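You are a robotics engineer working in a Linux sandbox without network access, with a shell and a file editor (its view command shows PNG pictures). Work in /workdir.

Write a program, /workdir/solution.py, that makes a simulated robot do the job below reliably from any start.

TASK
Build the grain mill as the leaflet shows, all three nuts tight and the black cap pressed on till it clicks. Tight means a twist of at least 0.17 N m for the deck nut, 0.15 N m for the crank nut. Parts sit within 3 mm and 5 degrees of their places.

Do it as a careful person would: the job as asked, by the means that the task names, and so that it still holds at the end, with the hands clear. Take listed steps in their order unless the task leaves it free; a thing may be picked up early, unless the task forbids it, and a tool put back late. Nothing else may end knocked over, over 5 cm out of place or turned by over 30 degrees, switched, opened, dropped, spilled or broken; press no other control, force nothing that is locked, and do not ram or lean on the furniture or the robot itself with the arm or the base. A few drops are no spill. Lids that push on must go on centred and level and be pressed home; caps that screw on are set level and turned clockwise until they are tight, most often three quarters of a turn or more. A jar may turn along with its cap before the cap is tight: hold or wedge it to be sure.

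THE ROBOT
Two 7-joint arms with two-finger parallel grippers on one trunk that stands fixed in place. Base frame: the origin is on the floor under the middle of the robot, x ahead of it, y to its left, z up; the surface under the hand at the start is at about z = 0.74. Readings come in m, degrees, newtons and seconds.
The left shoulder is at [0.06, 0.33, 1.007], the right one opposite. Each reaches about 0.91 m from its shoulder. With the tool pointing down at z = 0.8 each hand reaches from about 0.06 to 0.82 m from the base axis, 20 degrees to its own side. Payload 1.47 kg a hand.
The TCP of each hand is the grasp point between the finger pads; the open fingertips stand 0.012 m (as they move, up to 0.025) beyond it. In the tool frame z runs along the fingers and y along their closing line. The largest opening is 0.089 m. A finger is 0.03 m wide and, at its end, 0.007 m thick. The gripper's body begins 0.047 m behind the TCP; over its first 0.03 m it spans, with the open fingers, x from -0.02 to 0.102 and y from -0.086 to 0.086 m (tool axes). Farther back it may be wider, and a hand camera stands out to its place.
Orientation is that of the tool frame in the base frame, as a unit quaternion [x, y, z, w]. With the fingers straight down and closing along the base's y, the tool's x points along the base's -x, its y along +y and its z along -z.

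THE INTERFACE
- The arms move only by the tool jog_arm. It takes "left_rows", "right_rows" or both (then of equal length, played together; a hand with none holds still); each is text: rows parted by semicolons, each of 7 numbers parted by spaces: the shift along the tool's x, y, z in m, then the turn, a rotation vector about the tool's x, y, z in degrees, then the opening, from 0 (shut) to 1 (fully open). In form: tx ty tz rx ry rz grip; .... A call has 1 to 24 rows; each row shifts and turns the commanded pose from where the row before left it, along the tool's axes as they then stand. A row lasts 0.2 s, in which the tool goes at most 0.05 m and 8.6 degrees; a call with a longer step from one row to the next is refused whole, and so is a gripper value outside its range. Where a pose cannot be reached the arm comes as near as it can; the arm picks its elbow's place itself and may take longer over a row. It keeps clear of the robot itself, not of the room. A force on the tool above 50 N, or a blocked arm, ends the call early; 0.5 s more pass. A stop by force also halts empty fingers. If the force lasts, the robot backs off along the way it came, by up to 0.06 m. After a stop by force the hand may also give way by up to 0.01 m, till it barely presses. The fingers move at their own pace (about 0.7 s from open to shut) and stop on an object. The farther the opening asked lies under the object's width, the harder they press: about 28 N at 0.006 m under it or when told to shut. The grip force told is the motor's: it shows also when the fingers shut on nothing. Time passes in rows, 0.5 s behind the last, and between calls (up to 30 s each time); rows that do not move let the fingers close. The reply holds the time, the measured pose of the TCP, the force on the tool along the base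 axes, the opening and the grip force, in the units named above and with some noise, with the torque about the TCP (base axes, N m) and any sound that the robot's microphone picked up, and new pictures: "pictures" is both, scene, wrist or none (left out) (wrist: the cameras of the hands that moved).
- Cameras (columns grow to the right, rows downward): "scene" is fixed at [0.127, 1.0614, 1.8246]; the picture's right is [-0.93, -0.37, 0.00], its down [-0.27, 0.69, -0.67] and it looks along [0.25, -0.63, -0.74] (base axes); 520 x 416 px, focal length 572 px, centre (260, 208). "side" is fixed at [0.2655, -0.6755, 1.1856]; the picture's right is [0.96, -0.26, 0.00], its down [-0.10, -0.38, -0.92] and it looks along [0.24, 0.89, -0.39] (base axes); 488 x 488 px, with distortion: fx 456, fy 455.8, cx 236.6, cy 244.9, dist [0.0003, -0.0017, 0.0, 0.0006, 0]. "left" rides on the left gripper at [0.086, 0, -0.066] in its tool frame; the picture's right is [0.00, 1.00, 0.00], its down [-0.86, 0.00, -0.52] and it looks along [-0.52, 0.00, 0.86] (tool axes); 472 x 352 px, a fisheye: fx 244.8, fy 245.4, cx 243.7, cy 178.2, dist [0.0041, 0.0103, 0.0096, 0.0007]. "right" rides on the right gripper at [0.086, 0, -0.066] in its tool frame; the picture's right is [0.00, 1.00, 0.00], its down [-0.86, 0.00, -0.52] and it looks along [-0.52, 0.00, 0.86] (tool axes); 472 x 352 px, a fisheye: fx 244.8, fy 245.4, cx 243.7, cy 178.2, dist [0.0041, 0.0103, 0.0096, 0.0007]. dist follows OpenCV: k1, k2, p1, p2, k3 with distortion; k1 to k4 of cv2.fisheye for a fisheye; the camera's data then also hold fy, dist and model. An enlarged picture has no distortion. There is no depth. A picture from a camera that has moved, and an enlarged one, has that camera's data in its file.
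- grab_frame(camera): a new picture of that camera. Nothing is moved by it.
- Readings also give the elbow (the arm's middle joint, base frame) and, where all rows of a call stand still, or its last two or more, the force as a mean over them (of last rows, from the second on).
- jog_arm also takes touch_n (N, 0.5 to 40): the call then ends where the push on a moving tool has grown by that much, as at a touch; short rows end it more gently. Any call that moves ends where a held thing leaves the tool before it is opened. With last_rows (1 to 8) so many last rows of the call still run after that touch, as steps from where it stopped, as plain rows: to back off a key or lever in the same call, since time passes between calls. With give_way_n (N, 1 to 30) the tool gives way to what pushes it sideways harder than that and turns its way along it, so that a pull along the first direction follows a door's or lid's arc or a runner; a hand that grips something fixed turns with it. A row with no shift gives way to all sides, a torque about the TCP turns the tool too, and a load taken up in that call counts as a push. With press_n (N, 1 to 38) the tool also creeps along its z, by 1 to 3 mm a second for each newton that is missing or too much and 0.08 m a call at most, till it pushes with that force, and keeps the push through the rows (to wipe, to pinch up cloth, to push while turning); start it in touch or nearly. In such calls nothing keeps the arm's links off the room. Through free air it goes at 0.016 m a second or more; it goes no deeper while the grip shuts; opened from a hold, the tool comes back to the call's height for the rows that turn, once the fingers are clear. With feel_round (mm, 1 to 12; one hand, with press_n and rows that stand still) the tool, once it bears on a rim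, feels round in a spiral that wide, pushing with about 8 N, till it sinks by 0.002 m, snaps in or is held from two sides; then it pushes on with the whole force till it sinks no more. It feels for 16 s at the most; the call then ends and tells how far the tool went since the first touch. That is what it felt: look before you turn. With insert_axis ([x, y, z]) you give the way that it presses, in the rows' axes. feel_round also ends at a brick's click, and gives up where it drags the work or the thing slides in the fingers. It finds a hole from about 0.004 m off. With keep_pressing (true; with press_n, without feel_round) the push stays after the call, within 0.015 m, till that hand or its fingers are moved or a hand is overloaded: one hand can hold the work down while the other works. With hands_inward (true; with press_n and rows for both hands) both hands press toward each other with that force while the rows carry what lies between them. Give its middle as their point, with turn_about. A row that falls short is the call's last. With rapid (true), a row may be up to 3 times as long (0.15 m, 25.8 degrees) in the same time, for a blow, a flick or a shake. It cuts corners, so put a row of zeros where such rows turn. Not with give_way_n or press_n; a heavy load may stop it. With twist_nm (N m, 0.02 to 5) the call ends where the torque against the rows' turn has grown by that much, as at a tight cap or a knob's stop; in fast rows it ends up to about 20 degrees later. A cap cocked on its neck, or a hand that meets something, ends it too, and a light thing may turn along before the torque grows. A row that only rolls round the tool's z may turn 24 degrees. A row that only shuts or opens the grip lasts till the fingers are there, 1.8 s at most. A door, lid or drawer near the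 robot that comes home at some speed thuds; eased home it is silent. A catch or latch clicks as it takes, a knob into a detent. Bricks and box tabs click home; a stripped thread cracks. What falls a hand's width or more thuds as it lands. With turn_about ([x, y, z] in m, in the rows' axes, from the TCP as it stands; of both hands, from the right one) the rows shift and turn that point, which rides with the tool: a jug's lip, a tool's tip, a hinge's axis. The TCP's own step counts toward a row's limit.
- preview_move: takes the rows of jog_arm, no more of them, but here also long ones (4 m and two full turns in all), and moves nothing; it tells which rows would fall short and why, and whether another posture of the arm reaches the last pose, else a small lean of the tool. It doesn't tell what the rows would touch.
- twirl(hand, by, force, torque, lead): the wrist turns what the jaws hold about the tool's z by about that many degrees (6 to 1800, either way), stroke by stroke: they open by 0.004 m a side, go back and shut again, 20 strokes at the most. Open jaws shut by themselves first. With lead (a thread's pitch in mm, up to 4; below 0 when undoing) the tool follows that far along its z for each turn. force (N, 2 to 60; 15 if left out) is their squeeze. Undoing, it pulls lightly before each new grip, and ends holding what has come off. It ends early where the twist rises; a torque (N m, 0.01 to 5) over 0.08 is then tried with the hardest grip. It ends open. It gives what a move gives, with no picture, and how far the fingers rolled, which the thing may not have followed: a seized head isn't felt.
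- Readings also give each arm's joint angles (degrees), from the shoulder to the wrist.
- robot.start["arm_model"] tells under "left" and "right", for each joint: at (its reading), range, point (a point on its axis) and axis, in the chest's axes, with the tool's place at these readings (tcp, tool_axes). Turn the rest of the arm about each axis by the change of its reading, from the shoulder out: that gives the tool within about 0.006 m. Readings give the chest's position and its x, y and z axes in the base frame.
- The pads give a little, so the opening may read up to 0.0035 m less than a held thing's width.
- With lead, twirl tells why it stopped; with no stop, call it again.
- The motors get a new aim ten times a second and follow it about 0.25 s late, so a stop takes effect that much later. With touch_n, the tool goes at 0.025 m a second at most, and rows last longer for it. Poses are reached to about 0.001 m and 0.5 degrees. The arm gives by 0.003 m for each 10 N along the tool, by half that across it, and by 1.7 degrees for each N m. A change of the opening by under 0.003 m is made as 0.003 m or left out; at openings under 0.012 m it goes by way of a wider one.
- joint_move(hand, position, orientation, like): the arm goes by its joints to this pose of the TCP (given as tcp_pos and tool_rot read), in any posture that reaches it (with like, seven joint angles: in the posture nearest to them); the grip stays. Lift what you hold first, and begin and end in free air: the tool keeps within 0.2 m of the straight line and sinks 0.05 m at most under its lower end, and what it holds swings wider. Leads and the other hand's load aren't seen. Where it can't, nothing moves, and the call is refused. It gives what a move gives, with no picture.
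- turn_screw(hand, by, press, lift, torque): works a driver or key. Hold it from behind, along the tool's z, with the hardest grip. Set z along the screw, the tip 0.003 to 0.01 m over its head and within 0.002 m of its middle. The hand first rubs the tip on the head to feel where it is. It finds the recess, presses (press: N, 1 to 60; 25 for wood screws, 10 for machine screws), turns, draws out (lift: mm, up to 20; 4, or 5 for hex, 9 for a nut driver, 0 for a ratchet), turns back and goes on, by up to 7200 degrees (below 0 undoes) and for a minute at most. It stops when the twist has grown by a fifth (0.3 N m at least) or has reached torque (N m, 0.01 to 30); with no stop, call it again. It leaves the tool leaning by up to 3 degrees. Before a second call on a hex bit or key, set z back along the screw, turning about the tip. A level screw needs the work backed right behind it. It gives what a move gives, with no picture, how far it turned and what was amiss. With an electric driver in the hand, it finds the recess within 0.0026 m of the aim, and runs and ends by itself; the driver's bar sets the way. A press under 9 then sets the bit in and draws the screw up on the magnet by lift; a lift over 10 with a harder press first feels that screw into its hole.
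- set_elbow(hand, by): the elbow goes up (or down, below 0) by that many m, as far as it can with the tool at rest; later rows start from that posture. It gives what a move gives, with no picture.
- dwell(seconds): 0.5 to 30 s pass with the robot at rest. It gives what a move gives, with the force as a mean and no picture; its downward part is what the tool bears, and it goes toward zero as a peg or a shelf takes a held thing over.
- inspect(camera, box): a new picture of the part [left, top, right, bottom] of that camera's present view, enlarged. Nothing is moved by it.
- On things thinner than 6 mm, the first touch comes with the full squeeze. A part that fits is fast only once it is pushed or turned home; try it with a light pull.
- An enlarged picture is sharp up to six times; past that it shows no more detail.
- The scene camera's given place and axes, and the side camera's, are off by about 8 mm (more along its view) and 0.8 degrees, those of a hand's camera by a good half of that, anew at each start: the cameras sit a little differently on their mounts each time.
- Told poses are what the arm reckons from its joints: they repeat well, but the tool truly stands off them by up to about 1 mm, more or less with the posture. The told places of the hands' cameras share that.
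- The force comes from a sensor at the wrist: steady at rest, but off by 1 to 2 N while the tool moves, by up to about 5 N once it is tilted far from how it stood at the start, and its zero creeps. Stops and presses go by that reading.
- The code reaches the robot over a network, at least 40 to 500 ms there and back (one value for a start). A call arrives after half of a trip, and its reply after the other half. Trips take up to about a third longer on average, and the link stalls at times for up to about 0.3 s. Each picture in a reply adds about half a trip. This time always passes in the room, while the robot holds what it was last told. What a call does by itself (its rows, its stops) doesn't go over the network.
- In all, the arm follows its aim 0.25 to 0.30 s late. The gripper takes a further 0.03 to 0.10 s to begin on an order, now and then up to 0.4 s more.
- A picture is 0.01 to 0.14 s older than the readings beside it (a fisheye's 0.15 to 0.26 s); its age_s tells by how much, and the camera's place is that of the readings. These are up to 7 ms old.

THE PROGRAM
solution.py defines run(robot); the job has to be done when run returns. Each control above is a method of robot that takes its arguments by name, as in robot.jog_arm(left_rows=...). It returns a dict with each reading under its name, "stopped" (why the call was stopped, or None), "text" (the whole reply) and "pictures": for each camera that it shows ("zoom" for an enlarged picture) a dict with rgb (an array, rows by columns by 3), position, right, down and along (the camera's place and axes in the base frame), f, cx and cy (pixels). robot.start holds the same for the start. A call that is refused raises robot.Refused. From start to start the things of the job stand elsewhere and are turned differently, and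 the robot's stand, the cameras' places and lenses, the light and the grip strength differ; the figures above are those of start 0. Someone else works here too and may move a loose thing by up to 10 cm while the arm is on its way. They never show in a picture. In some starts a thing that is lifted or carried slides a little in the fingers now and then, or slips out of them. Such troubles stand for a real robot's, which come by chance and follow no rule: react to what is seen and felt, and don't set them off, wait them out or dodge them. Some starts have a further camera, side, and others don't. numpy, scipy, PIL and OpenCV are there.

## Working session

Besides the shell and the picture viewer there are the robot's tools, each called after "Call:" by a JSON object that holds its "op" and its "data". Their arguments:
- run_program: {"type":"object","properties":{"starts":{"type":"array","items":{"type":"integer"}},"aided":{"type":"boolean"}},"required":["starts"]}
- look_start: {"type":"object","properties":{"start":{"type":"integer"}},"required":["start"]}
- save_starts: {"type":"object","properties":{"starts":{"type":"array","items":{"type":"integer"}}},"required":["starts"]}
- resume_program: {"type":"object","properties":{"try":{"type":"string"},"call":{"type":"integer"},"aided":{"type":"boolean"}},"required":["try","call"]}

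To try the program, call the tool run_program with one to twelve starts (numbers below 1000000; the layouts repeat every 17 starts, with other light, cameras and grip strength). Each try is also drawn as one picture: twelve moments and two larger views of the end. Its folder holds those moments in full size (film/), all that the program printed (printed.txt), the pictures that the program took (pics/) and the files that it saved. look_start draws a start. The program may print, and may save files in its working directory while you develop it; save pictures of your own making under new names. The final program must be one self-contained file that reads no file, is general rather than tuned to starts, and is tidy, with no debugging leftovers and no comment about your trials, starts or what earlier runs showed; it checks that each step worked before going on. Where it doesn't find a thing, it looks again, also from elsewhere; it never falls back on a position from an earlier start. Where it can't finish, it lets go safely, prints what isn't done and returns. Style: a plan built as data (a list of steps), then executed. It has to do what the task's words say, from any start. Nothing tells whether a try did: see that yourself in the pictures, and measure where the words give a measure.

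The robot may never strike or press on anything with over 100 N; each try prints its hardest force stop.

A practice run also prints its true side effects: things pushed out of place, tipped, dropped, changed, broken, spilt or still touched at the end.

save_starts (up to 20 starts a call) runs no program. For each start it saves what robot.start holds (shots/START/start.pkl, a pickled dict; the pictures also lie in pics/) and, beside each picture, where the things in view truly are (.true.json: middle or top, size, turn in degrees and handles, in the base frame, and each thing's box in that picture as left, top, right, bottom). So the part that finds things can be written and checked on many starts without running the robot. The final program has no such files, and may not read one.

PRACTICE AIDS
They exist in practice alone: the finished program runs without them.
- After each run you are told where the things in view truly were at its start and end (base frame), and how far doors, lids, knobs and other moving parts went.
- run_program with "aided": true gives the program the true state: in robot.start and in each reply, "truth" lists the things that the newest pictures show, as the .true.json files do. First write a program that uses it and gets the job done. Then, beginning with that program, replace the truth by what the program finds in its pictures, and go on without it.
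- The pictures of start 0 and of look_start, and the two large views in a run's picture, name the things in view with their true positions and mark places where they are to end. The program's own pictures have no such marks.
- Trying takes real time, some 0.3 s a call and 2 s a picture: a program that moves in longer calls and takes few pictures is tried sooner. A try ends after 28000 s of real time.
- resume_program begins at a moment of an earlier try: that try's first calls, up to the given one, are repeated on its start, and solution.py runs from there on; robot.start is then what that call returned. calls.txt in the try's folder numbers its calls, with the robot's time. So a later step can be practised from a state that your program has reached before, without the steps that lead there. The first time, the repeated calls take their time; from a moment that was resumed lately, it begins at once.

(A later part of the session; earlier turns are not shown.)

```bash
cd /workdir && cat src/g_bench.py
```

```text
# ----------------------------------------------------------------------------
# What is where, and the ways between
# ----------------------------------------------------------------------------

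TABLE_BODY = Shape([Box((250, 1100), 900, (TABLE - 50, TABLE))], pitch=500), np.eye(4)
SWING_HEIGHT = TABLE + 300
FOREARM_RADIUS = 70.0
TABLE_SPOTS = [(480, 490), (730, 490), (730, 200), (480, 200), (480, -380), (730, -380), (730, -90), (480, -90)]


@dataclass(eq=False)
class Thing:
    kind: str
    pose: np.ndarray
    spread: tuple = STANDING                        # how far it may stand off that pose
    origin: np.ndarray = None                       # where it was taken up
    bad_holds: list = field(default_factory=list)   # poses of the tool, in its frame, in which taking it went wrong

    @property
    def shape(self):
        return SHAPES[self.kind]

    @property
    def body(self):
        return self.shape, self.pose

    @property
    def middle(self):
        return apply(self.pose, self.shape.middle)

    @property
    def fallen(self):
        return tilt(self.pose) > 45

    @property
    def askew(self):
        return self.spread == ASKEW

    @property
    def righting(self):
        """The known way in which it lies after a fall, or None."""
        return next((way for way in RIGHTINGS.get(self.kind, ())
                     if way.lying(self.shape)[2, :3] @ self.pose[2, :3] > math.cos(math.radians(15))), None)

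    @property
    def alike(self):
        """The poses that are the same to look at, but offer other grips."""
        way = self.righting
        if way and way.tipped == 180:
            return [self.pose @ spin(z=turn) for turn in (FOURFOLD if self.kind == 'cone burr' else EIGHTFOLD)]
        if way and way.either_end:
            return [self.pose, turned(self.pose, self.middle, 180 * self.pose[:3, :3] @ way.lying(self.shape)[2, :3])]
        return [self.pose]

    @property
    def grips(self):
        way = self.righting
        return [way, way.carrying(self.shape)] if way else [] if self.fallen else GRIPS[self.kind]


def standing(pose):
    return frame((*pose[:2, 3], TABLE), (0, 0, heading(pose)))


class Bench:
    """The things on the table, the mill as far as it is built, and the two arms."""

    def __init__(self, robot):
        self.arms = [Arm(robot, side) for side in ('left', 'right')]
        self.loose, self.mill, self.walls = [], {}, []
        self.lost = {}          # for each kind, a thing that has gone out of sight
        self.phantoms = []      # things as they were thought to be, when the eye or the fingers did not find them

    def bodies(self, but=None):
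        return [thing.body for thing in (*self.loose, *self.mill.values()) if thing is not but]

    def mill_bodies(self):
        return [part.body for part in self.mill.values()]

    def obstacles(self, but=None):
        return self.bodies(but) + self.walls

    def stock(self, kind):
        """The loose things of this kind, the nearest first."""
        return sorted((thing for thing in self.loose if thing.kind == kind), key=lambda thing: thing.pose[0, 3])

    # Ways

    def forearm_gap(self, arm, tools):
        points = arm.posture(tools)[2]
        return np.min([shape.distance(apply(inverse(pose), points), FOREARM_RADIUS + 30)
                       for shape, pose in self.obstacles() + [TABLE_BODY]], (0, 1)) - FOREARM_RADIUS

    def gap(self, arm, tool, opening, reach=12.0):
        """The least gap between the forearm and hand, with what it holds, and all else."""
        bodies, other = hand_bodies(tool, opening) + arm.load(tool), self.other(arm)
        others = self.obstacles() + hand_bodies(other.pose, other.opening) + [TABLE_BODY]
        return min(self.forearm_gap(arm, tool), *(clearance(body, others, reach) for body in bodies))

    def travel(self, arm, target, opening=None):
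        """Goes up as far as needed, across, and down to the target. Jaws that are to narrow do so first."""
        opening = arm.opening if opening is None else opening
        arm.aim = start = arm.pose
        room = 22 if arm.held else 15

        def gap(pose):
            return self.gap(arm, pose, opening, room + 1)

        ends = [(pose[:3, 3], gap(pose) - 1) for pose in (start, target)]
        tight = min(3, *(least for _, least in ends))
        if ends[1][1] < -4:
            raise Trouble('no room for the hand')

        def wanted(pose):
            return min(room, *(least + 0.2 * norm((pose[:3, 3] - place)[:2]) for place, least in ends))

        for height in np.arange(max(start[2, 3], target[2, 3]), TABLE + 500, 25):
            corners = [raised(pose, height - pose[2, 3]) for pose in (start, target)]
            across = [arm.within_reach(pose) for pose in corners[:1] + arm.sweep(*corners)]
            up, down = arm.line(start, across[0], step=30), arm.line(across[-1], target, step=30)
            if all(gap(pose) >= wanted(pose) for pose in across) and all(gap(pose) >= tight for pose in up + down):
                break
        else:
            raise Trouble('no free way for the hand')
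        poses = [start] * (opening < arm.opening) + arm.route(*up, *across[1:], *down, target)
        reason = arm.follow(poses, [opening] * len(poses))
        if reason:
            raise (OutOfReach if 'out of reach' in reason else Trouble)(f'the arm was stopped on its way: {reason}')

    def swing(self, arm, target):
        """Goes by the joints, high over everything, to above the target. That brings the elbow back up."""
        def high(pose):
            return arm.within_reach(raised(pose, max(SWING_HEIGHT - pose[2, 3], 0)))

        for way_up in (arm.pose, plumb(arm.pose), arm.stretched(plumb(arm.pose))):
            if arm.pose[2, 3] < SWING_HEIGHT - 10:
                with contextlib.suppress(OutOfReach):
                    self.travel(arm, high(way_up))
        if arm.pose[2, 3] < SWING_HEIGHT - 100:
            raise Trouble('the hand cannot rise')
        arm.unwind(arm.stretched(high(target)))

    def park(self, arm):
        if norm(arm.pose[:3, 3] - arm.parking[:3, 3]) > 5:
            self.swing(arm, arm.parking)

    def withdraw(self):
        for arm in self.arms:
            self.park(arm)

    def take_turn(self, arm):
        """Gets the other arm out of this one's way."""
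        self.park(self.other(arm))

    def get_ready(self, arm, target):
        """Gets the other arm out of the way, and this one into a plain posture for the target."""
        self.take_turn(arm)
        if arm.joints[1] < 0 or arm.joints[5] < 0 or not -15 < arm.joints[2] < 60:
            self.swing(arm, target)

    def head_for(self, arm, target, opening=None):
        self.get_ready(arm, target)
        self.travel(arm, target, opening)

    def other(self, arm):
        return self.arms[self.arms[0] is arm]

    def nearer_arm(self, point):
        return self.arms[int(point[1] < 0)]

    # The first look round

    def overview(self, arm, spot, distance=450.0):
        """A picture of the table round this spot, from high above."""
        point = np.array([*spot, TABLE])
        far = norm((point - arm.shoulder)[:2]) > 560
        self.head_for(arm, arm.within_reach(arm.pose_to_see(point, 0, 30 if far else 15, distance, 14)), arm.widest)
        across = (arm.pose @ arm.mount)[:3, :2].T
        return arm.picture(point + 0.445 * distance * np.vstack([across, -across]))

    def survey(self):
        """Looks the table over, finds the base, calibrates both hand cameras on it and finds the parts."""
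        views, self.mill = [], {}
        self.withdraw()
        for spot in TABLE_SPOTS:
            arm = self.nearer_arm(spot)
            views.append((arm, self.overview(arm, spot)))
        masks = [paint_masks(view) for _, view in views]
        self.walls = [slab for (_, view), mask in zip(views, masks) for slab in leaflets(view, mask)]
        seen = [sighting for (_, view), mask in zip(views, masks) for sighting in sightings('base', view, mask)]
        if not seen:
            raise Trouble('the base is nowhere to be seen')
        self.mill['base'] = Thing('base', standing(max(seen, key=lambda sighting: sighting.score).pose))
        for arm in reversed(self.arms):
            self.calibrate(arm)
        for arm, view in views:
            view.pose = view.tool @ arm.mount
        self.adopt([sighting for (_, view), mask in zip(views, masks) for kind in STOCK
                    for sighting in sightings(kind, view, mask)], STOCK)

    def calibrate(self, arm):
        """Views the base from four sides, to learn how the camera sits and which way round the base stands."""
        self.take_turn(arm)
        base = self.mill['base']
        views, fits = [], {quarter: [] for quarter in FOURFOLD}
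        for turn, lean in ((-100, 0), (-45, 25), (45, 25), (100, 0)):
            def cost(choice):
                off_turn, off_lean, above = choice
                bearing = arm.azimuth(base.pose) + turn + off_turn
                tool = arm.pose_to_see(base.middle, bearing, lean + off_lean, 280, above)
                return arm.strain(tool) + abs(off_turn) / 40 + abs(off_lean) / 15 + abs(above - 8) / 20 \
                    + 10 * (tool[2, 3] < TABLE + 195), tool
            choices = itertools.product((-30, -15, 0, 15, 30), (-20, -10, 0, 10, 20, 30), (0, 8, 16))
            self.travel(arm, min(map(cost, choices), key=lambda entry: entry[0])[1])
            view = arm.picture(apply(base.pose, 1.1 * base.shape.corners))
            pose, score = best_shift(*base.body, view, grid(25, 1.2), 3)
            if score > 0.4:
                views.append(view)
                for quarter, found in fits.items():
                    found.append(fit_edges(base.shape, pose @ spin(z=quarter), view, belief([10, 10, 10, 2, 2, 3]),
                                           widths=(6, 5, 4, 3, 2, 1.5, 1, 1)))
        if len(views) < 3:
            raise Trouble('the base is not where it was seen')
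        quarter = max(fits, key=lambda quarter: sum(fit.support for fit in fits[quarter]))
        error, pose = solve_mount(views, fits[quarter], base.pose @ spin(z=quarter))
        arm.mount, base.pose = arm.mount @ error, standing(pose)

    # Seeking what has gone out of sight

    def lose(self, thing):
        self.loose = [other for other in self.loose if other is not thing]
        self.lost[thing.kind] = thing

    def doubt(self, thing):
        self.lose(thing)
        self.phantoms.append(thing)

    def search(self, kind):
        """Looks for a thing of this kind: where it was last, and then all over the table. One that has not been taken
        out of its rack or stand is sought together with that."""
        last = self.lost.get(kind, self.mill['base'])
        sought, seen, examined = kind, [], []
        if kind in HOLDERS and last.origin is None:
            sought = HOLDERS[kind]
            self.loose = [thing for thing in self.loose if HOLDERS.get(thing.kind, thing.kind) != sought]
        if sought == 'rack':
            sought = list(RACK_LOADS)[sum(part.kind in HOLDERS for part in self.mill.values())]
        for spot in [last.middle[:2]] + sorted(TABLE_SPOTS, key=lambda spot: norm(spot - last.middle[:2])):
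            view = self.overview(self.nearer_arm(spot), spot)
            upright = self.sighted(sought, view, [(0, 0)])
            if sought in MADE_OF or (last.origin is None and any(map(self.sure, upright))):
                seen += upright
            else:
                seen += self.follow_leads(kind, view, last.middle, examined)
            if any(map(self.sure, seen)):
                break
        known = self.stock(kind)
        if sought in MADE_OF:
            self.adopt(seen, {sought: 1})
        elif seen:
            best = max(seen, key=self.worth)
            holds = [inverse(best.pose) @ last.pose @ hold for hold in last.bad_holds]
            self.loose.append(Thing(kind, best.pose, best.spread, last.origin, holds))
        if self.stock(kind) == known:
            raise Trouble(f'the {kind} is nowhere to be seen')
        self.lost.pop(kind, None)

    def sighted(self, kind, view, ways):
        """The credible sightings of this kind of thing resting on the table in one of these ways, the best first."""
        seen = [sighting for masks in (paint_masks(view), masks_without(view, self.bodies())) for way in ways
                for sighting in sightings(kind, view, masks, *way) if self.worth(sighting) > 0]
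        return sorted(filter(self.has_room, seen), key=self.worth, reverse=True)

    def follow_leads(self, kind, view, near, examined):
        """Examines the places of an overview where the thing may lie, the nearest first, till it is found for sure.
        Returns the sightings."""
        shape, seen = SHAPES[kind], []
        hints = self.sighted(kind, view, [(0, 0), *FALLS.get(kind, ())])
        points = leads(kind, view, [*self.loose, *self.mill.values()], self.walls)
        points = [hint.middle for hint in hints[:1] if self.sure(hint)] \
            + sorted(points + [hint.middle for hint in hints[:2]], key=lambda point: norm((point - near)[:2]))[:4]
        if not examined:
            points.append(lead_at(shape, view, view.project([(*near[:2], TABLE + 20)]), self.bodies()))
        for point in itertools.islice(points, 7):
            if all(norm(point - other) > 20 for other in examined) and not any(map(self.sure, seen)):
                examined.append(point)
                sighting = self.examine(kind, point, view, hints)
                seen += [sighting] * (sighting.score > 0.33)
                points += [sighting.middle] * (sighting.score > 0.2)       # it may lie at the edge of those views
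        return seen

    def examine(self, kind, point, overview, hints):
        """Views the point from three sides. Returns the best sighting there of this kind of thing, however it lies."""
        arm, shape, views = self.nearer_arm(point), SHAPES[kind], []
        for turn in (-110, 0, 110):
            options = []
            for off, lean, distance in itertools.product(range(-30, 31, 15), range(-20, 41, 10), (290, 350)):
                tool = arm.pose_to_see(point, arm.azimuth(frame(point)) + turn + off, lean, distance, 3)
                options.append((arm.strain(tool) + abs(off) / 40 + abs(lean) / 15 + distance / 100, tool))
            tool = next((tool for cost, tool in sorted(options, key=lambda option: option[0])
                         if np.isfinite(cost) and self.gap(arm, tool, FULL_OPENING, 29) > 28), None)
            if tool is not None:
                self.head_for(arm, tool, FULL_OPENING)
                views.append(arm.picture(point + (shape.radius + MARGIN) * np.vstack([np.eye(3), -np.eye(3)])))
        views = views or [overview]
        masks = [paint_masks(view, overview)[LOOKS[kind][0]] for view in views]
        guesses = [hint.pose for hint in hints if norm(hint.middle - point) < 30]
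        return PoseHunt(kind, point, views, masks, self.bodies()).best(guesses[:4])

    def has_room(self, sighting):
        return not any(overlap((SHAPES[sighting.kind], sighting.pose), other) for other in self.bodies())

    def worth(self, sighting):
        """Above 0 for a sighting that is worth a closer look. It counts for less far from the base, and where it has
        come to nothing before."""
        away = norm(sighting.pose[:2, 3] - self.mill['base'].pose[:2, 3])
        doubts = sum(thing.kind == sighting.kind and norm(thing.middle - sighting.middle) < 4
                     and abs(tilt(thing.pose) - tilt(sighting.pose)) < 20 for thing in self.phantoms)
        return sighting.score * 0.8 ** doubts * math.exp(-(max(away - 400, 0) / 250) ** 2) - 0.3

    def sure(self, sighting):
        return self.worth(sighting) > 0.16

    def adopt(self, seen, wanted):
        """Takes the best sightings as things, so many of each kind as wanted."""
        wanted = dict(wanted)
        seen = sorted((sighting for sighting in seen if self.worth(sighting) > 0), key=self.worth, reverse=True)
        for sighting in sorted(best_together(seen, wanted, self.worth), key=self.worth, reverse=True) + seen:
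            if wanted.get(sighting.kind) and self.has_room(sighting):
                wanted[sighting.kind] -= 1
                if sighting.kind in MADE_OF:
                    self.loose += [Thing(kind, sighting.pose @ frame(at), IN_HOLDER[HOLDERS.get(kind, kind)])
                                   for kind, at in MADE_OF[sighting.kind]]
                else:
                    self.loose.append(Thing(sighting.kind, sighting.pose, sighting.spread))
```

```bash
cd /workdir && cat src/h_work.py
```

```text
# ----------------------------------------------------------------------------
# Fetching a part and putting it in its place
# ----------------------------------------------------------------------------

# How far each part of the mill may stand off where it was thought: shifts, then turns, about its origin.
PLAY = {
    'base': (1, 1, 0.4, 0.05, 0.05, 0.3),
    'deck': (1, 1, 0.4, 0.1, 0.1, 0.4),
    'spindle': (0.4, 0.4, 0.3, 2, 2, 6),
    'ring burr': (0.8, 0.8, 0.3, 0.5, 0.5, 0.01),
    'crank': (1.5, 1.5, 0.4, 1, 1, 6),
}
SOME_PLAY = (0.8, 0.8, 0.3, 0.5, 0.5, 1)

SEATED = 2.5
FINGER_ROOM = 30.0
SWINGS = (-4, 4, -8, 8)
TAB_EDGE = np.array([0, 7.8, 3.9])      # a lower edge of the bridge's tabs

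# What is tried in turn on a part that stays on a rim: shifts along x and y, a share of its wiggle, and of its push.
SIDE_STEPS = [(0.38 * math.sqrt(k + 2) * math.cos(2.4 * k), 0.38 * math.sqrt(k + 2) * math.sin(2.4 * k),
               min(k / 6, 1) * math.sin(1.7 * k), 1 + k // 12) for k in range(36)]


@dataclass
class Choice:
    """Which hand takes a part, how, and which way round the part goes in."""
    arm: Arm
    grip: Grip
    hold: np.ndarray            # the tool's pose in the part's frame
    seat: int                   # which of the seats offered
    slide: float
    cost: float


class NotSeen(Trouble):
    def __init__(self, name):
        super().__init__(f'the {name} is not where it should be')
        self.name = name


class Fitter(Bench):
    landmark = 'base'           # the part that shows best where the mill stands

    # Looking closely

    def look(self, arm, thing, priors, reach, guesses=(), heights=(0,)):
        """Fits the thing to a new picture, near its pose or one of the guesses. A second prior counts where it gives
        a clearly better fit. Returns None if the thing is not there."""
        points = apply(thing.pose, thing.shape.sparse)
        view = arm.picture(np.vstack([points + UP * min(heights), points + UP * max(heights)]))
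        if thing is arm.held:
            bodies, axes, least = self.bodies(), arm.pose[:3, [0, 2]], 0.41
        else:
            bodies, axes, least = self.bodies(but=thing) + arm.load(view.tool), np.eye(3)[:, :2], 0.35
        fits = [find_near(thing.shape, [thing.pose, *guesses], view, prior, bodies, reach, axes, heights)
                for prior in priors]
        fit = max(fits, key=lambda fit: fit.support * (1 if fit is fits[0] else 0.9))
        return fit.pose if fit.support > least else None

    def locate(self, arm, thing, reach, any_heading=False):
        """Measures a loose thing anew. If it is gone, it counts as lost."""
        period = 360 if 45 < tilt(thing.pose) < 135 else LOOKS[thing.kind][1]
        turns = range(6, 90, 6) if any_heading and period == 90 else (-3, 3, -8, 8) if period else ()
        spreads = [thing.spread, PROPPED] if thing.origin is not None and thing.shape.radius > LARGE else [thing.spread]
        pose = self.look(arm, thing, [belief(spread, levelled(thing.pose)) for spread in spreads], reach,
                         [turned(thing.pose, thing.middle, turn * UP) for turn in turns])
        if pose is None:
            self.doubt(thing)
            raise Trouble(f'the {thing.kind} is no longer where it was')
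        thing.pose = pose

    def measure_hold(self, arm, swings=()):
        """Measures how the held part sits in the hand. It may have slid down, or swung about the pads. Returns
        whether it was found."""
        arm.rest()
        part, pads = arm.held, apply(arm.pose, (0, 0, finger_reach(arm.width) - 6))
        part.pose = arm.pose @ arm.in_hand
        around = apply(part.pose, part.shape.sparse) - pads
        slides = -np.arange(0, np.clip(around[norm(around[:, :2]) < 25, 2].max(initial=0) + 10, 6, 45), 1.5)
        pose = self.look(arm, part, [belief((1.0, 0.5, 1.0, 1, 2, 1), arm.pose, pads - part.pose[:3, 3])], 1.8,
                         [turned(part.pose, pads, swing * arm.pose[:3, 1]) for swing in swings], slides)
        if pose is not None:
            part.pose, arm.in_hand = pose, inverse(arm.pose) @ pose
        return pose is not None

    def confirm_hold(self, arm):
        if not self.measure_hold(arm) and not self.measure_hold(arm, SWINGS):
            raise Trouble(f'the {arm.held.kind} is not in the hand as it should be')

    def measure_part(self, arm, name, heights=(0,)):
        """Measures a part of the mill; the landmark takes all the others along."""
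        part, guesses = self.mill[name], []
        if name == 'spindle':
            guesses = [part.pose @ spin(z=turn) for turn in (-6, 6, -12, 12)]
        if name == 'crank':                 # it droops when it is let go
            guesses = [turned(part.pose, part.pose[:3, 3], turn * UP) @ spin(y=droop)
                       for turn in range(-12, 13, 4) for droop in ((0,) if 'crank nut' in self.mill else (0, 6))]
        reach = 4 if len(heights) == 1 else 2.5
        pose = self.look(arm, part, [belief(PLAY.get(name, SOME_PLAY))], reach, guesses, heights)
        if pose is None:
            raise NotSeen(name)
        if name == self.landmark:
            self.shift_mill(name, pose)
        part.pose = pose

    def viewpoints(self, arm, near, names):
        """Yields poses, well apart, from which the camera sees the landmark and these parts; near ones first."""
        things, bodies = [self.mill[name] for name in (self.landmark, *names)], self.bodies()
        points = [apply(thing.pose, thing.shape.sparse[::len(thing.shape.sparse) // 100 + 1]) for thing in things]
        tools = [moved(near, apply(spin(z=bearing_of(near)), offset))
                 for offset in itertools.product((0, -40, -80, -120), (0, -70, 70), (0, 40, 80))]
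        tools += [arm.pose_to_see(things[-1].middle, arm.azimuth(things[-1].pose) + turn, 20, 240, 15)
                  for turn in (-70, 0, 70)]
        tools = [tool for tool in tools
                 if np.isfinite(arm.strain(tool)) and self.gap(arm, tool, arm.widest, 6) >= 3] or [near]

        def seen(tool, some):
            eye = (tool @ arm.mount)[:3, 3]
            return np.sum(arm.would_see(tool, some) & ~hidden(some, eye, bodies) & (norm(some - eye) < 400))

        counts = np.array([[seen(tool, some) for some in points] for tool in tools])
        away = np.array([norm(change_between(near, tool) * (1, 1, 1, 8, 8, 8)) for tool in tools])
        worth = np.minimum(counts / (counts.max(0) + 1), 0.6).sum(1) - np.minimum(away / 500, 0.5)
        while True:
            best = tools[np.argmax(worth)]
            yield best
            worth -= [norm(tool[:3, 3] - best[:3, 3]) < 60 for tool in tools]

    def view_mill(self, arm, near, *names, heights=(0,)):
        """Goes to where the landmark and these parts show, and measures them; from elsewhere if one is not seen."""
        for spare, tool in zip((2, 1, 0), self.viewpoints(arm, arm.within_reach(near), names)):
            self.travel(arm, tool, arm.widest)
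            self.shift_mill('base', standing(self.mill['base'].pose))
            try:
                for name in dict.fromkeys((self.landmark, *names)):
                    self.measure_part(arm, name, heights if name in names else (0,))
                return
            except NotSeen as not_seen:
                if not spare:
                    raise
                if not_seen.name == 'base':
                    self.find_base(arm)

    def find_base(self, arm):
        """Seeks the base from high above, in case it was moved."""
        view = self.overview(arm, self.mill['base'].middle[:2])
        seen = [sighting for sighting in sightings('base', view, paint_masks(view)) if sighting.score > 0.3]
        if seen:
            pose = standing(max(seen, key=lambda sighting: sighting.score).pose)
            turn = heading(self.mill['base'].pose) - heading(pose)
            self.shift_mill('base', pose @ spin(z=turn - wrap(turn, 90)))

    def shift_mill(self, name, pose):
        change = pose @ inverse(self.mill[name].pose)
        for part in self.mill.values():
            part.pose = squared(change @ part.pose)

    # Choosing a way

    def seat(self, step, turn):
        return self.mill[step.guide].pose @ frame(step.place, (0, 0, turn))

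    def clear_height(self, shape, pose, others, gap=5.0):
        """How far above this pose the shape is clear of the others, from there on up."""
        return next((height + 2 for height in range(150, -1, -2)
                     if clearance((shape, raised(pose, height)), others, gap + 1) < gap), 0)

    def can_take(self, thing, grip, hold):
        others, pose = self.obstacles(but=thing) + [TABLE_BODY], above_table(*thing.body)
        opening = min(grip.width + grip.spare, FULL_OPENING)
        return all(clearance(body, others, 5) > (0.3 if height == 0 else 3)
                   and clearance(body, [(thing.shape, pose)], 3) > 0.5
                   for height in (0, 10, 25, 50, 80) for body in hand_bodies(drawn_out(pose @ hold, height), opening))

    def lowest_release(self, thing, tool, grip, hover):
        """How far above this pose the hand has to stop, to come down and open without touching the mill."""
        others = self.obstacles(but=thing) + [TABLE_BODY]

        def free(height):
            return all(clearance(body, others, 3) > 0.8 for opening in (grip.width, min(grip.width + 6, FULL_OPENING))
                       for body in hand_bodies(raised(tool, height), opening))

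        blocked = next((height for height in range(5 * (hover // 5 + 3), -1, -5) if not free(height)), None)
        return 0 if blocked is None else next((blocked + up for up in range(1, 6) if free(blocked + up)), np.inf)

    def choose(self, thing, seats, slide=0.0, grips=None):
        """The hand and grip that suit both where the part lies and one of the seats, or None."""
        seats = np.array(seats)
        hover = self.clear_height(thing.shape, seats[0], self.mill_bodies())
        options = []
        for arm, grip in itertools.product(self.arms, grips or thing.grips):
            holds = grip.holds[workable(thing.pose @ grip.holds, 62)]
            takes, puts = thing.pose @ holds, seats[:, None] @ holds
            costs = np.maximum(arm.strain(takes), arm.strain(raised(takes, 40))) + grip.cost \
                + np.arccos(np.minimum(-takes[:, 2, 2], 1)) + 2 * np.abs(takes[:, 2, 1]) \
                + np.maximum(arm.strain(puts), arm.strain(raised(puts, hover))) \
                + np.maximum(-arm.outward * thing.pose[1, 3] - 50, 0) / 200 \
                + (np.abs(arm.posture(takes)[1][6]) + np.abs(arm.posture(puts)[1][6])) / 600
            costs[np.minimum(self.forearm_gap(arm, takes), self.forearm_gap(arm, puts)) < 0] = np.inf
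            costs[(lowest_of_hand(puts, grip.width) < TABLE - slide) | ~workable(puts, 77)] = np.inf
            for bad in thing.bad_holds:
                same_line = np.abs(holds[:, :3, 1] @ bad[:3, 1]) > 0.9
                costs += 2 * (same_line & (norm(holds[:, :3, 3] - bad[:3, 3]) < 25))
            options += [(costs[t, b], arm, grip, holds[b], t) for t, b in np.argwhere(np.isfinite(costs))]
        best, known = None, {}
        for cost, arm, grip, hold, t in sorted(options, key=lambda option: option[0]):
            if best and cost >= best.cost:
                break
            take, put = ('take', *np.round(hold, 2).flat), ('put', *np.round(seats[t] @ hold, 2).flat)
            if take not in known:
                known[take] = self.can_take(thing, grip, hold)
            if known[take] and put not in known:
                known[put] = self.lowest_release(thing, seats[t] @ hold, grip, hover)
            if known[take] and known[put] <= slide and not (best and best.cost <= cost + known[put] / 25):
                best = Choice(arm, grip, hold, t, known[put], cost + known[put] / 25)
        return best

    def turns(self, step):
        return step.turns

    def seats(self, step):
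        return [self.seat(step, turn) for turn in step.turns]

    def ahead(self, step):
        """The bench as it will be when this step is due."""
        later = copy.copy(self)
        later.loose, later.mill = list(self.loose), dict(self.mill)
        for earlier in itertools.takewhile(lambda earlier: earlier.name != step.name, STEPS):
            if earlier.name not in later.mill:
                later.loose = [thing for thing in later.loose if thing not in later.stock(earlier.kind)[:1]]
                later.mill[earlier.name] = Thing(earlier.kind, later.seat(earlier, later.turns(earlier)[0]))
        return later

    # Fetching

    def fetch(self, thing, seats, slide=0.0, grips=None):
        """Takes the thing up in a way that suits one of the seats. Returns the choice."""
        def chosen():
            choice = self.choose(thing, seats, slide, grips)
            if not choice:
                raise Trouble(f'no hand can take the {thing.kind} as it stands')
            return choice

        choice = chosen()
        arm = choice.arm
        take = thing.pose @ choice.hold
        tips = apply(take, [(s * PAD_HALF_WIDTH, 0, finger_reach(choice.grip.width)) for s in (-1, 1)])
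        rise = max((apply(thing.pose, thing.shape.corners) @ way_out(take)).max() - (tips @ way_out(take)).min(), 0) + 8
        lookouts = [arm.within_reach(raised(drawn_out(take, rise), up) @ shift(z=-back))
                    for up, back in ((15, 50), (40, 20), (65, 0), (90, 0), (120, 0))]
        self.take_turn(arm)
        self.head_for(arm, max(lookouts, key=lambda tool: self.gap(arm, tool, FULL_OPENING, 6)), FULL_OPENING)
        self.locate(arm, thing, 8, any_heading=True)
        if thing.kind in ('spindle', 'cone burr') and not grips:
            choice = chosen()
        self.grasp(thing, choice, rise)
        return choice

    def bare_spots(self, thing):
        """Yields spots of the table that have room for the thing, the handiest first."""
        angles = 2 * np.pi * samples(16)
        ring = max(thing.shape.radius + 12, 45) * np.stack([np.cos(angles), np.sin(angles), 0 * angles], 1)
        for middle in (0, 250, -250):
            view = self.overview(self.nearer_arm((470, middle)), (470, middle))
            bare = masks_without(view, [thing.body])['table']
            for spot in sorted(itertools.product(range(340, 641, 25), range(middle - 150, middle + 151, 25)),
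                               key=lambda spot: math.hypot(spot[0] - 460, spot[1] / 2)):
                outline = view.project(ring + (*spot, TABLE))
                if view.shows(outline).all() and bare[patch_of(view, outline) > 0].mean() > 0.98:
                    yield spot

    def can_move(self, thing):
        return bool(self.choose(thing, [thing.pose], 150))

    def carry(self, thing, seats, drop=0.0, grips=None):
        """Takes the thing to one of these poses on the table, if a hand can, and lets it go there or up to so far
        above. Returns whether it did."""
        seats = [seat for seat in seats if clearance((thing.shape, seat), self.obstacles(but=thing)) > 8]
< truncated lines 282-323 >
...ef handy(pose):
            return later.choose(Thing(thing.kind, pose), later.seats(step), step.slide)

        def move_to(spot):
            places = [frame((*spot, TABLE), (0, 0, turn)) for turn in EIGHTFOLD]
            if thing.fallen and thing.kind != 'spindle':
                return self.stand_up(thing, places, handy)
            return self.carry(thing, [place @ rest for place in places if handy(place @ rest)])

        return any(map(move_to, itertools.islice(spots, 30)))

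    def lay_out(self, thing):
        """Takes the thing by any hold to a bare spot, and lets it go there in a known way of resting, or else as near
        to upright as the hand allows. Returns whether it did."""
        grips = GRIPS[thing.kind] + PINCHES[thing.kind]
        if not self.choose(thing, [thing.pose], 150, grips):
            return False
        rests = [(0, 0)] * (thing.kind != 'spindle') + FALLS.get(thing.kind, [])
        spots = list(itertools.islice(self.bare_spots(thing), 0, 10, 5))
        places = [frame((*spot, TABLE), (0, 0, turn)) for spot in spots for turn in EIGHTFOLD]
        for way in rests + list(itertools.product(range(30, 180, 20), FOURFOLD)):
            if self.carry(thing, [place @ resting(thing.shape, *way) for place in places], 8, grips):
                if way not in rests:
                    self.lose(thing)
                return True
        return False

    def make_room(self, thing):
        """Moves the nearest part that may keep the fingers from the thing. Returns whether one was moved."""
        gaps = {other: clearance(thing.body, [other.body], FINGER_ROOM)
                for other in self.loose if other is not thing and other.kind not in HOLDERS}
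        return any(self.relay(other, [thing]) for other in sorted(gaps, key=gaps.get) if gaps[other] < FINGER_ROOM)

    def tip_back(self, hopper):
        """Pushes on the top of a fallen hopper's rim with the shut fingers, till it drops back onto its foot. Returns
        whether it did."""
        if hopper.kind != 'hopper' or abs(tilt(hopper.pose) - HOPPER_TIPPED) > 8 or hopper.middle[2] > TABLE + 45:
            return False
        axis, push = hopper.pose[:3, 2], Grip(0, 66, at=(32, 0), broad=True)
        lying = frame((*hopper.middle[:2], TABLE), (0, 0, math.degrees(math.atan2(axis[1], axis[0]))))
        starts = [lying @ push.tool(bearing, lean) for lean in (0, 15, 30) for bearing in CROSSWISE + ENDWISE]
        way, nearer = -67 * lying[:3, 0], self.nearer_arm(hopper.middle)
        for start, arm in itertools.product(starts, (nearer, self.other(nearer))):
            tools = [raised(start, 30), start, moved(start, way / 2), moved(start, way)]
            if arm.strain(tools).max() < 2 and all(clearance(body, self.obstacles(but=hopper)) > 5
                                                   for tool in tools for body in hand_bodies(tool, 0)):
                self.head_for(arm, tools[0], 0)
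                arm.move(*tools[1:], step=6, touch_n=6)
                arm.move(raised(arm.aim, 40))
                self.lose(hopper)
                return True
        return False

    def supply(self, step):
        """A part that a hand can take to the step's place. One is sought, stood up and moved till that is so."""
        for _ in range(8):
            if step.kind in self.lost or not self.stock(step.kind):
                self.search(step.kind)
            things = self.stock(step.kind)
            for thing in things:
                if (step.kind == 'spindle' or not thing.fallen) and self.choose(thing, self.seats(step), step.slide):
                    return thing
            thing = things[0]
            last_resorts = (self.lay_out, self.make_room) if thing.askew else (self.make_room, self.lay_out)
            if not any(remedy(thing) for remedy in (self.tip_back, self.relay, *last_resorts)):
                self.lose(thing)
                raise Trouble(f'no hand can get at the {thing.kind}')
        raise Trouble(f'the {step.kind} cannot be brought within reach')

    def bring_forward(self):
        """Moves the parts that the growing mill would shut in."""
        while self.lost:
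            self.search(next(iter(self.lost)))
        for step in STEPS:
            later = self.ahead(step)
            for thing in later.stock(step.kind)[:1]:
                if not later.can_move(thing):
                    self.relay(thing)

    def set_down(self, arm, seat):
        """Puts the held thing on the table, or back into its rack or stand."""
        thing = arm.held

        def above():
            return raised(seat, self.clear_height(thing.shape, seat, self.bodies()) + 15) @ inverse(arm.in_hand)

        self.travel(arm, arm.within_reach(above()))
        self.measure_hold(arm, SWINGS)
        arm.settle(above())
        if thing.kind in HOLDERS and tilt(seat) < 45:
            self.work_in(arm, seat, 0)
        else:
            arm.move(raised(seat, -6) @ inverse(arm.in_hand), step=3, touch_n=6)
        thing.pose = seat
        self.release(arm)
        if 20 < tilt(seat) and tilt(arm.pose) < 135:     # room for it to topple
            arm.jaws(arm.opening + 14)
        self.loose.append(thing)
        self.back_off(arm)

    def grasp(self, thing, choice, rise):
        arm, grip = choice.arm, choice.grip
        thing.bad_holds.append(choice.hold)         # till it has worked
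        self.take_turn(arm)
        self.travel(arm, drawn_out(thing.pose @ choice.hold, rise), min(grip.width + grip.spare, FULL_OPENING))
        self.locate(arm, thing, 4)
        take = thing.pose @ choice.hold
        arm.settle(drawn_out(take, rise))
        blocked = arm.move(drawn_out(arm.aim, -rise), step=10, touch_n=5) and arm.pose[2, 3] > take[2, 3] + 2
        if not blocked:
            arm.jaws(max(grip.width - 10, 0))
        if blocked or abs(arm.width + 1.5 - grip.width) > 4:
            if thing.origin is not None:            # it may lie otherwise than it seemed
                self.clear_hands()
                self.doubt(thing)
            raise Trouble(f'the fingers {"met something on their way to" if blocked else "missed"} the {thing.kind}')
        self.loose.remove(thing)
        thing.bad_holds.pop()
        thing.origin = thing.pose
        arm.held, arm.in_hand, arm.held_width = thing, inverse(arm.pose) @ thing.pose, arm.width
        lift = max(self.clear_height(thing.shape, thing.pose, self.bodies()) + 15, 30)
        arm.move(drawn_out(arm.aim, 30), step=8)
        if lift > 30:
            self.travel(arm, arm.within_reach(raised(arm.aim, lift - 30)))
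        if not isinstance(grip, Pinch):
            self.confirm_hold(arm)

    # Placing

    def stages(self, step, choice):
        """The seats that the part is to be in line with on its way down, each with the height where that ends."""
        seat, end = self.seats(step)[choice.seat], choice.slide + step.short
        if not step.through:
            return [(seat, end)]
        name, height = step.through
        return [(seat, height), (frame((*self.mill[name].pose[:2, 3], seat[2, 3]), (0, 0, heading(seat))), end)]

    def line_up(self, step, choice):
        """Brings the held part straight above its place, and down to just over its guide."""
        arm = choice.arm

        def above(gap, extra):
            seat = self.seats(step)[choice.seat]
            height = self.clear_height(arm.held.shape, seat, self.mill_bodies(), gap)
            return seat @ shift(z=height + extra) @ inverse(arm.in_hand)

        self.view_mill(arm, above(5, 15), step.guide, *step.through[:1])
        self.travel(arm, arm.within_reach(above(5, 10)))
        self.confirm_hold(arm)
        if not arm.move(above(5, 0), above(1.3, 3), step=8, touch_n=5):
            arm.settle(above(1.3, 3))

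    def offset_from(self, arm, seat):
        """Where the held part is, in the frame of its place."""
        return (inverse(seat) @ arm.pose @ arm.in_hand)[:3, 3]

    def lower(self, arm, seat, height, push, first=()):
        """Lowers the held part along the seat's axis to this height, or till it touches. Returns whether it did."""
        start = first[-1] if first else arm.aim
        way = height - (inverse(seat) @ (start if first else arm.pose) @ arm.in_hand)[2, 3]
        return arm.move(*first, moved(start, seat[:3, 2] * way), step=min(0.6 * push, 3), touch_n=push) is not None

    def hook_in(self, arm, seat, mouth, push):
        """Rolls the bridge so that an edge of each tab dips into its notch, takes that to the side and levels it."""
        def tool(along, aside, height, roll):
            rolled = turned(frame(), TAB_EDGE, (-roll, 0, 0))
            return seat @ moved(rolled, (along, aside, mouth + height)) @ inverse(arm.in_hand)

        for along in (0, 0.8, -0.8, 1.6, -1.6):
            arm.move(raised(arm.aim, 3), tool(along, -1.5, 9, 10), step=6)
            arm.move(tool(along, -1.5, -2.2, 10), step=1.8, touch_n=push)
            along, _, height = self.offset_from(arm, seat)
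            if height < mouth + 2.5:
                way = (1.5, -1.8, 10), (1.5, -1.8, 0), (1.5, -4, 0), (0.3, -7, 0)
                arm.move(*(tool(along, *pose) for pose in way), step=1.5, touch_n=25)
                return
            self.measure_hold(arm, SWINGS)

    def work_in(self, arm, seat, height, push=Step.push, wiggle=Step.wiggle):
        """Lowers the held part to this height. At each stop the hand first gives way to the guide. Where the part
        stays on a rim, the hand looks whether it has slid, and tries again a little to each side in turn.
        Returns whether it went in."""
        rim, last, centre, tries, first, harder = np.inf, np.inf, seat, None, (), 1
        for _ in range(3 * len(SIDE_STEPS)):
            touched = self.lower(arm, seat, height or -6, harder * push, first)
            before, last, first = last, self.offset_from(arm, seat)[2], ()
            if last < height + SEATED:
                return True
            if touched and last < before - 1:
                continue
            if abs(last - rim) > 2.5:
                tries = None
            if tries is None or len(tries) % 6 == 0:
                self.measure_hold(arm, SWINGS)
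                x, y, rim = self.offset_from(arm, seat)
                if rim < height + SEATED:
                    return True
                if tries is None:
                    centre, tries = seat @ shift(x / 2, y / 2), list(SIDE_STEPS)
            if not tries:
                break
            x, y, turn, harder = tries.pop(0)
            aside = centre @ frame((x, y, rim + 2.5), (0, 0, turn * wiggle)) @ inverse(arm.in_hand)
            first = moved(arm.aim, 2.5 * seat[:3, 2]), aside, aside
        return False

    def insert(self, step, choice):
        arm = choice.arm
        self.line_up(step, choice)
        for count, (seat, height) in enumerate(self.stages(step, choice)):
            if count:
                arm.settle(seat @ shift(z=self.offset_from(arm, seat)[2]) @ inverse(arm.in_hand))
            if step.hook:
                self.hook_in(arm, seat, step.hook, step.push)
            if not self.work_in(arm, seat, height, step.push, step.wiggle):
                raise Trouble(f'the {step.name} does not go in')
        if step.nudge:
            arm.move(moved(arm.aim, step.nudge * self.mill[step.guide].pose[:3, 0]), step=1, touch_n=4)

    def release(self, arm):
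        arm.held = arm.dropped = None
        arm.jaws(arm.held_width + 7)

    def back_off(self, arm):
        """Takes the hand, with what it holds, clear of all else: upward, or backward if it points sideways."""
        beside_mill = clearance(hand_bodies(arm.pose, arm.opening)[0], self.mill_bodies()) < 10
        way = -arm.pose[:3, 2] if beside_mill and tilt(arm.pose) < 124 else way_out(arm.pose)
        length = next((s for s in range(10, 200, 5) if self.gap(arm, moved(arm.aim, s * way), arm.opening) > 8), 100)
        arm.move(arm.within_reach(moved(arm.aim, length * way)), step=15)

    def check(self, step, short):
        """Looks whether the part sits in its place, or so far above it. One that is gone or stuck is fetched anew."""
        part, level = self.mill[step.name], self.seat(step, 0)[2, 3]
        arm = min(self.arms, key=lambda arm: norm(arm.pose[:3, 3] - part.middle))
        part.pose = raised(part.pose, level - part.pose[2, 3])
        self.take_turn(arm)
        try:
            self.view_mill(arm, raised(arm.pose, 20), step.name, heights=np.arange(0, step.slide + 12, 2.0))
        except NotSeen as not_seen:
            if not_seen.name == step.name:
                self.lose(self.mill.pop(step.name))
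            raise
        if part.pose[2, 3] - self.seat(step, 0)[2, 3] > short + SEATED:
            if not step.finish:
                self.loose.append(self.mill.pop(step.name))
            raise Trouble(f'the {step.name} is not all the way down')

    def place(self, step):
        """Fetches the step's part and puts it in its place."""
        step = replace(step, turns=self.turns(step))
        thing = self.supply(step)
        choice = self.fetch(thing, self.seats(step), step.slide)
        arm = choice.arm
        try:
            self.insert(step, choice)
        except Dropped:
            if norm(self.offset_from(arm, self.seat(step, 0))[:2]) > 4:
                raise
        self.release(arm)
        thing.pose, self.mill[step.name] = self.seats(step)[0], thing
        self.back_off(arm)

    def fit(self, step):
        """Does a step of the leaflet, or what is left of it."""
        if step.name not in self.mill:
            self.place(step)
        self.check(step, step.short)
        if step.finish:
            getattr(self, step.finish)(step)
            self.check(step, 0 if step.twist else step.short)       # a click tells more than a picture
        if step.name == 'deck':
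            self.landmark = step.name

    # After a trouble

    def write_off(self, arm):
        """Notes that the part has fallen. If the hand had hardly lifted it, it is first taken to be where it was."""
        thing = arm.dropped
        thing.pose = arm.pose @ arm.in_hand
        if norm((thing.pose - thing.origin)[:2, 3]) < 10 and (thing.pose - thing.origin)[2, 3] < 45:
            thing.pose = thing.origin
            self.loose.append(thing)
        else:
            self.lose(thing)
        self.release(arm)

    def clear_hands(self):
        """Leaves both hands empty, open and clear of everything."""
        for arm in self.arms:
            arm.aim = arm.pose
            if arm.dropped:
                self.write_off(arm)
            elif arm.held:
                self.back_off(arm)
                self.set_down(arm, arm.held.origin)
            elif arm.opening < max(arm.width - 2, 15):
                arm.jaws(arm.width + 8)
            if self.gap(arm, arm.pose, arm.opening, 12) < 8:
                self.back_off(arm)
```

```bash
cd /workdir && ./lg.sh 059_start46 | head -60; sed -n 280,325p src/h_work.py; cat src/j_run.py
```

```text
STEP 0 back panel #59 cpu 1
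   #60 jog_arm left hand out of reach, approached as far as the arm can: row 4 (row 4: the arm is stretched; short by 0.009 m and 0 degrees)
TROUBLE fit the back panel: the arm was stopped on its way: left hand out of reach, approached as far as the arm can
  #65 look l plain panel sup 0.34 len 346 d [-1.9 -4.2 0.2 0.1 0.5 -0.2]
TROUBLE fit the back panel: the plain panel is no longer where it was
SEARCH plain panel
FOUND <692.1 352.4 746.5|74.6 0.3>
  #72 look l plain panel sup 0.34 len 346 d [-1.4 -4.8 0 0.1 0.4 -0.2]
TROUBLE fit the back panel: the plain panel is no longer where it was
SEARCH plain panel
FOUND <691.9 352.5 746.5|74.5 0.3>
  #79 look l plain panel sup 0.36 len 339 d [-1.5 -6.3 0 0.1 0.3 -0.2]
  choose left w 7.80 lean 10 bearing 74 slide 0 at <690.4 346.2 746.5|74.4 0.1>
  #82 look l plain panel sup 0.21 len 345 d [0.8 1.4 0.1 0.1 -0.3 0.5]
TROUBLE fit the back panel: the plain panel is no longer where it was
SEARCH plain panel
FOUND <692.0 352.3 746.7|74.5 0.3>
  #89 look l plain panel sup 0.36 len 345 d [-1.3 -4.5 0 0 0.3 -0.2]
  choose left w 7.80 lean 10 bearing 74 slide 0 at <690.7 347.9 746.7|74.3 0.2>
  #92 look l plain panel sup 0.29 len 343 d [-0.4 -2.0 0 0.1 -0.1 -0.1]
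TROUBLE fit the back panel: the plain panel is no longer where it was
SEARCH plain panel
FOUND <691.7 352.7 746.6|74.5 0.3>
  #99 look l plain panel sup 0.37 len 346 d [-1.1 -5.0 0.1 -0.1 0.2 0]
  choose left w 7.80 lean 10 bearing 74 slide 0 at <690.7 347.8 746.7|74.5 0.2>
  #102 look l plain panel sup 0.33 len 345 d [-0.2 -1.9 -0.3 0 -0.2 -0.4]
TROUBLE fit the back panel: the plain panel is no longer where it was
SEARCH plain panel
FOUND <691.8 352.5 746.6|74.6 0.3>
  #109 look l plain panel sup 0.34 len 345 d [-1.1 -4.7 -0.1 0 0.2 -0.2]
TROUBLE fit the back panel: the plain panel is no longer where it was
SEARCH plain panel
FOUND <692.1 352.5 746.4|74.5 0.3>
  #116 look l plain panel sup 0.33 len 345 d [-1.6 -4.6 0 -0.1 0.4 -0.3]
TROUBLE fit the back panel: the plain panel is no longer where it was
SEARCH plain panel
FOUND <692.0 352.4 746.6|74.5 0.3>
  #123 look l plain panel sup 0.33 len 346 d [-1.5 -4.5 -0.2 0 0.4 -0.4]
TROUBLE fit the back panel: the plain panel is no longer where it was
SEARCH plain panel
FOUND <692.1 352.6 746.5|74.5 0.3>
  #130 look l plain panel sup 0.31 len 345 d [-1.8 -4.5 0 0.1 0.7 -0.3]
TROUBLE fit the back panel: the plain panel is no longer where it was
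Traceback (most recent call last):
  File "solution.py", line 2797, in run
    assert carry_out(bench, task), 'gave up'
           ~~~~~~~~~^^^^^^^^^^^^^
AssertionError: gave up

TROUBLE FAILED AssertionError('gave up')
        above. Returns whether it did."""
        seats = [seat for seat in seats if clearance((thing.shape, seat), self.obstacles(but=thing)) > 8]

        def cost(pose):
            thing.pose = pose
            choice = seats and self.choose(thing, seats, drop, grips)
            return choice.cost if choice else np.inf

        least, thing.pose = min(((cost(pose), pose) for pose in thing.alike), key=lambda entry: entry[0])
        if least == np.inf:
            return False
        choice = self.fetch(thing, seats, drop, grips)
        self.set_down(choice.arm, raised(seats[choice.seat], choice.slide))
        thing.pose, thing.spread = seats[choice.seat], STANDING
        return True

    def stand_up(self, thing, places, handy):
        """Stands the fallen thing up on one of these places where it is handy, or else lays it there so that it can
        be. Returns whether it did either."""
        way = thing.righting
        lying, let_go, upright = way.lying(thing.shape), way.let_go(thing.shape), resting(thing.shape, 0, way.side)
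        goals = [place @ let_go for place in places if handy(place @ upright)]
        if self.carry(thing, goals, way.drop):
            thing.pose = thing.pose @ inverse(let_go) @ upright
            if tilt(let_go) > 45:
                self.lose(thing)
            return True
        lairs = [place @ lying for place in places
                 if goals and self.choose(Thing(thing.kind, place @ lying), goals, way.drop)]
        return self.carry(thing, lairs, way.drop)

    def relay(self, thing, away_from=()):
        """Moves the thing to a bare spot from which a hand can take it to its place when its step is due. One that
        has fallen is stood up, but for the spindle, which cannot stand. Returns whether it was moved."""
        step = next((step for step in STEPS if step.kind == thing.kind and step.name not in self.mill), None)
        if not step or not self.can_move(thing):
            return False
        later = self.ahead(step)
        rest = resting(thing.shape, *FALLS['spindle'][0]) if thing.kind == 'spindle' else frame()
        spots = (spot for spot in self.bare_spots(thing)
                 if all(norm(spot - other.middle[:2]) > thing.shape.radius + other.shape.radius + 2 * FINGER_ROOM
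                        for other in away_from))

        def handy(pose):
            return later.choose(Thing(thing.kind, pose), later.seats(step), step.slide)



# ----------------------------------------------------------------------------
# The whole job
# ----------------------------------------------------------------------------

TRIES = 10


@dataclass(frozen=True)
class Task:
    name: str
    action: Callable
    steps: tuple = ()


def steps_named(name):
    return tuple(step for step in STEPS if step.name == name)


PLAN = [
    Task('find the parts', Builder.survey),
    Task('move the parts that the mill would shut in', Builder.bring_forward),
    *(Task(f'fit the {step.name}', Builder.fit, (step,)) for step in STEPS),
    Task('point the crank as on the leaflet', Builder.point_crank, steps_named('crank nut')),
    Task('point the hopper as on the leaflet', Builder.point_hopper, steps_named('hopper')),
]
WITHDRAW = Task('take the hands clear', Builder.withdraw)


def carry_out(builder, task):
    """Does the task, starting afresh with empty hands after each trouble. Returns whether it is done."""
    for _ in range(TRIES):
        try:
            builder.clear_hands()
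            task.action(builder, *task.steps)
            return True
        except (Trouble, np.linalg.LinAlgError) as trouble:
            print(f'{task.name}: {trouble}')
    return False


def run(robot):
    builder = Builder(robot)
    undone = list(itertools.dropwhile(lambda task: carry_out(builder, task), PLAN))
    if not carry_out(builder, WITHDRAW):
        undone.append(WITHDRAW)
    print('Not done: ' + '; '.join(task.name for task in undone) if undone else 'The mill is built.')
```

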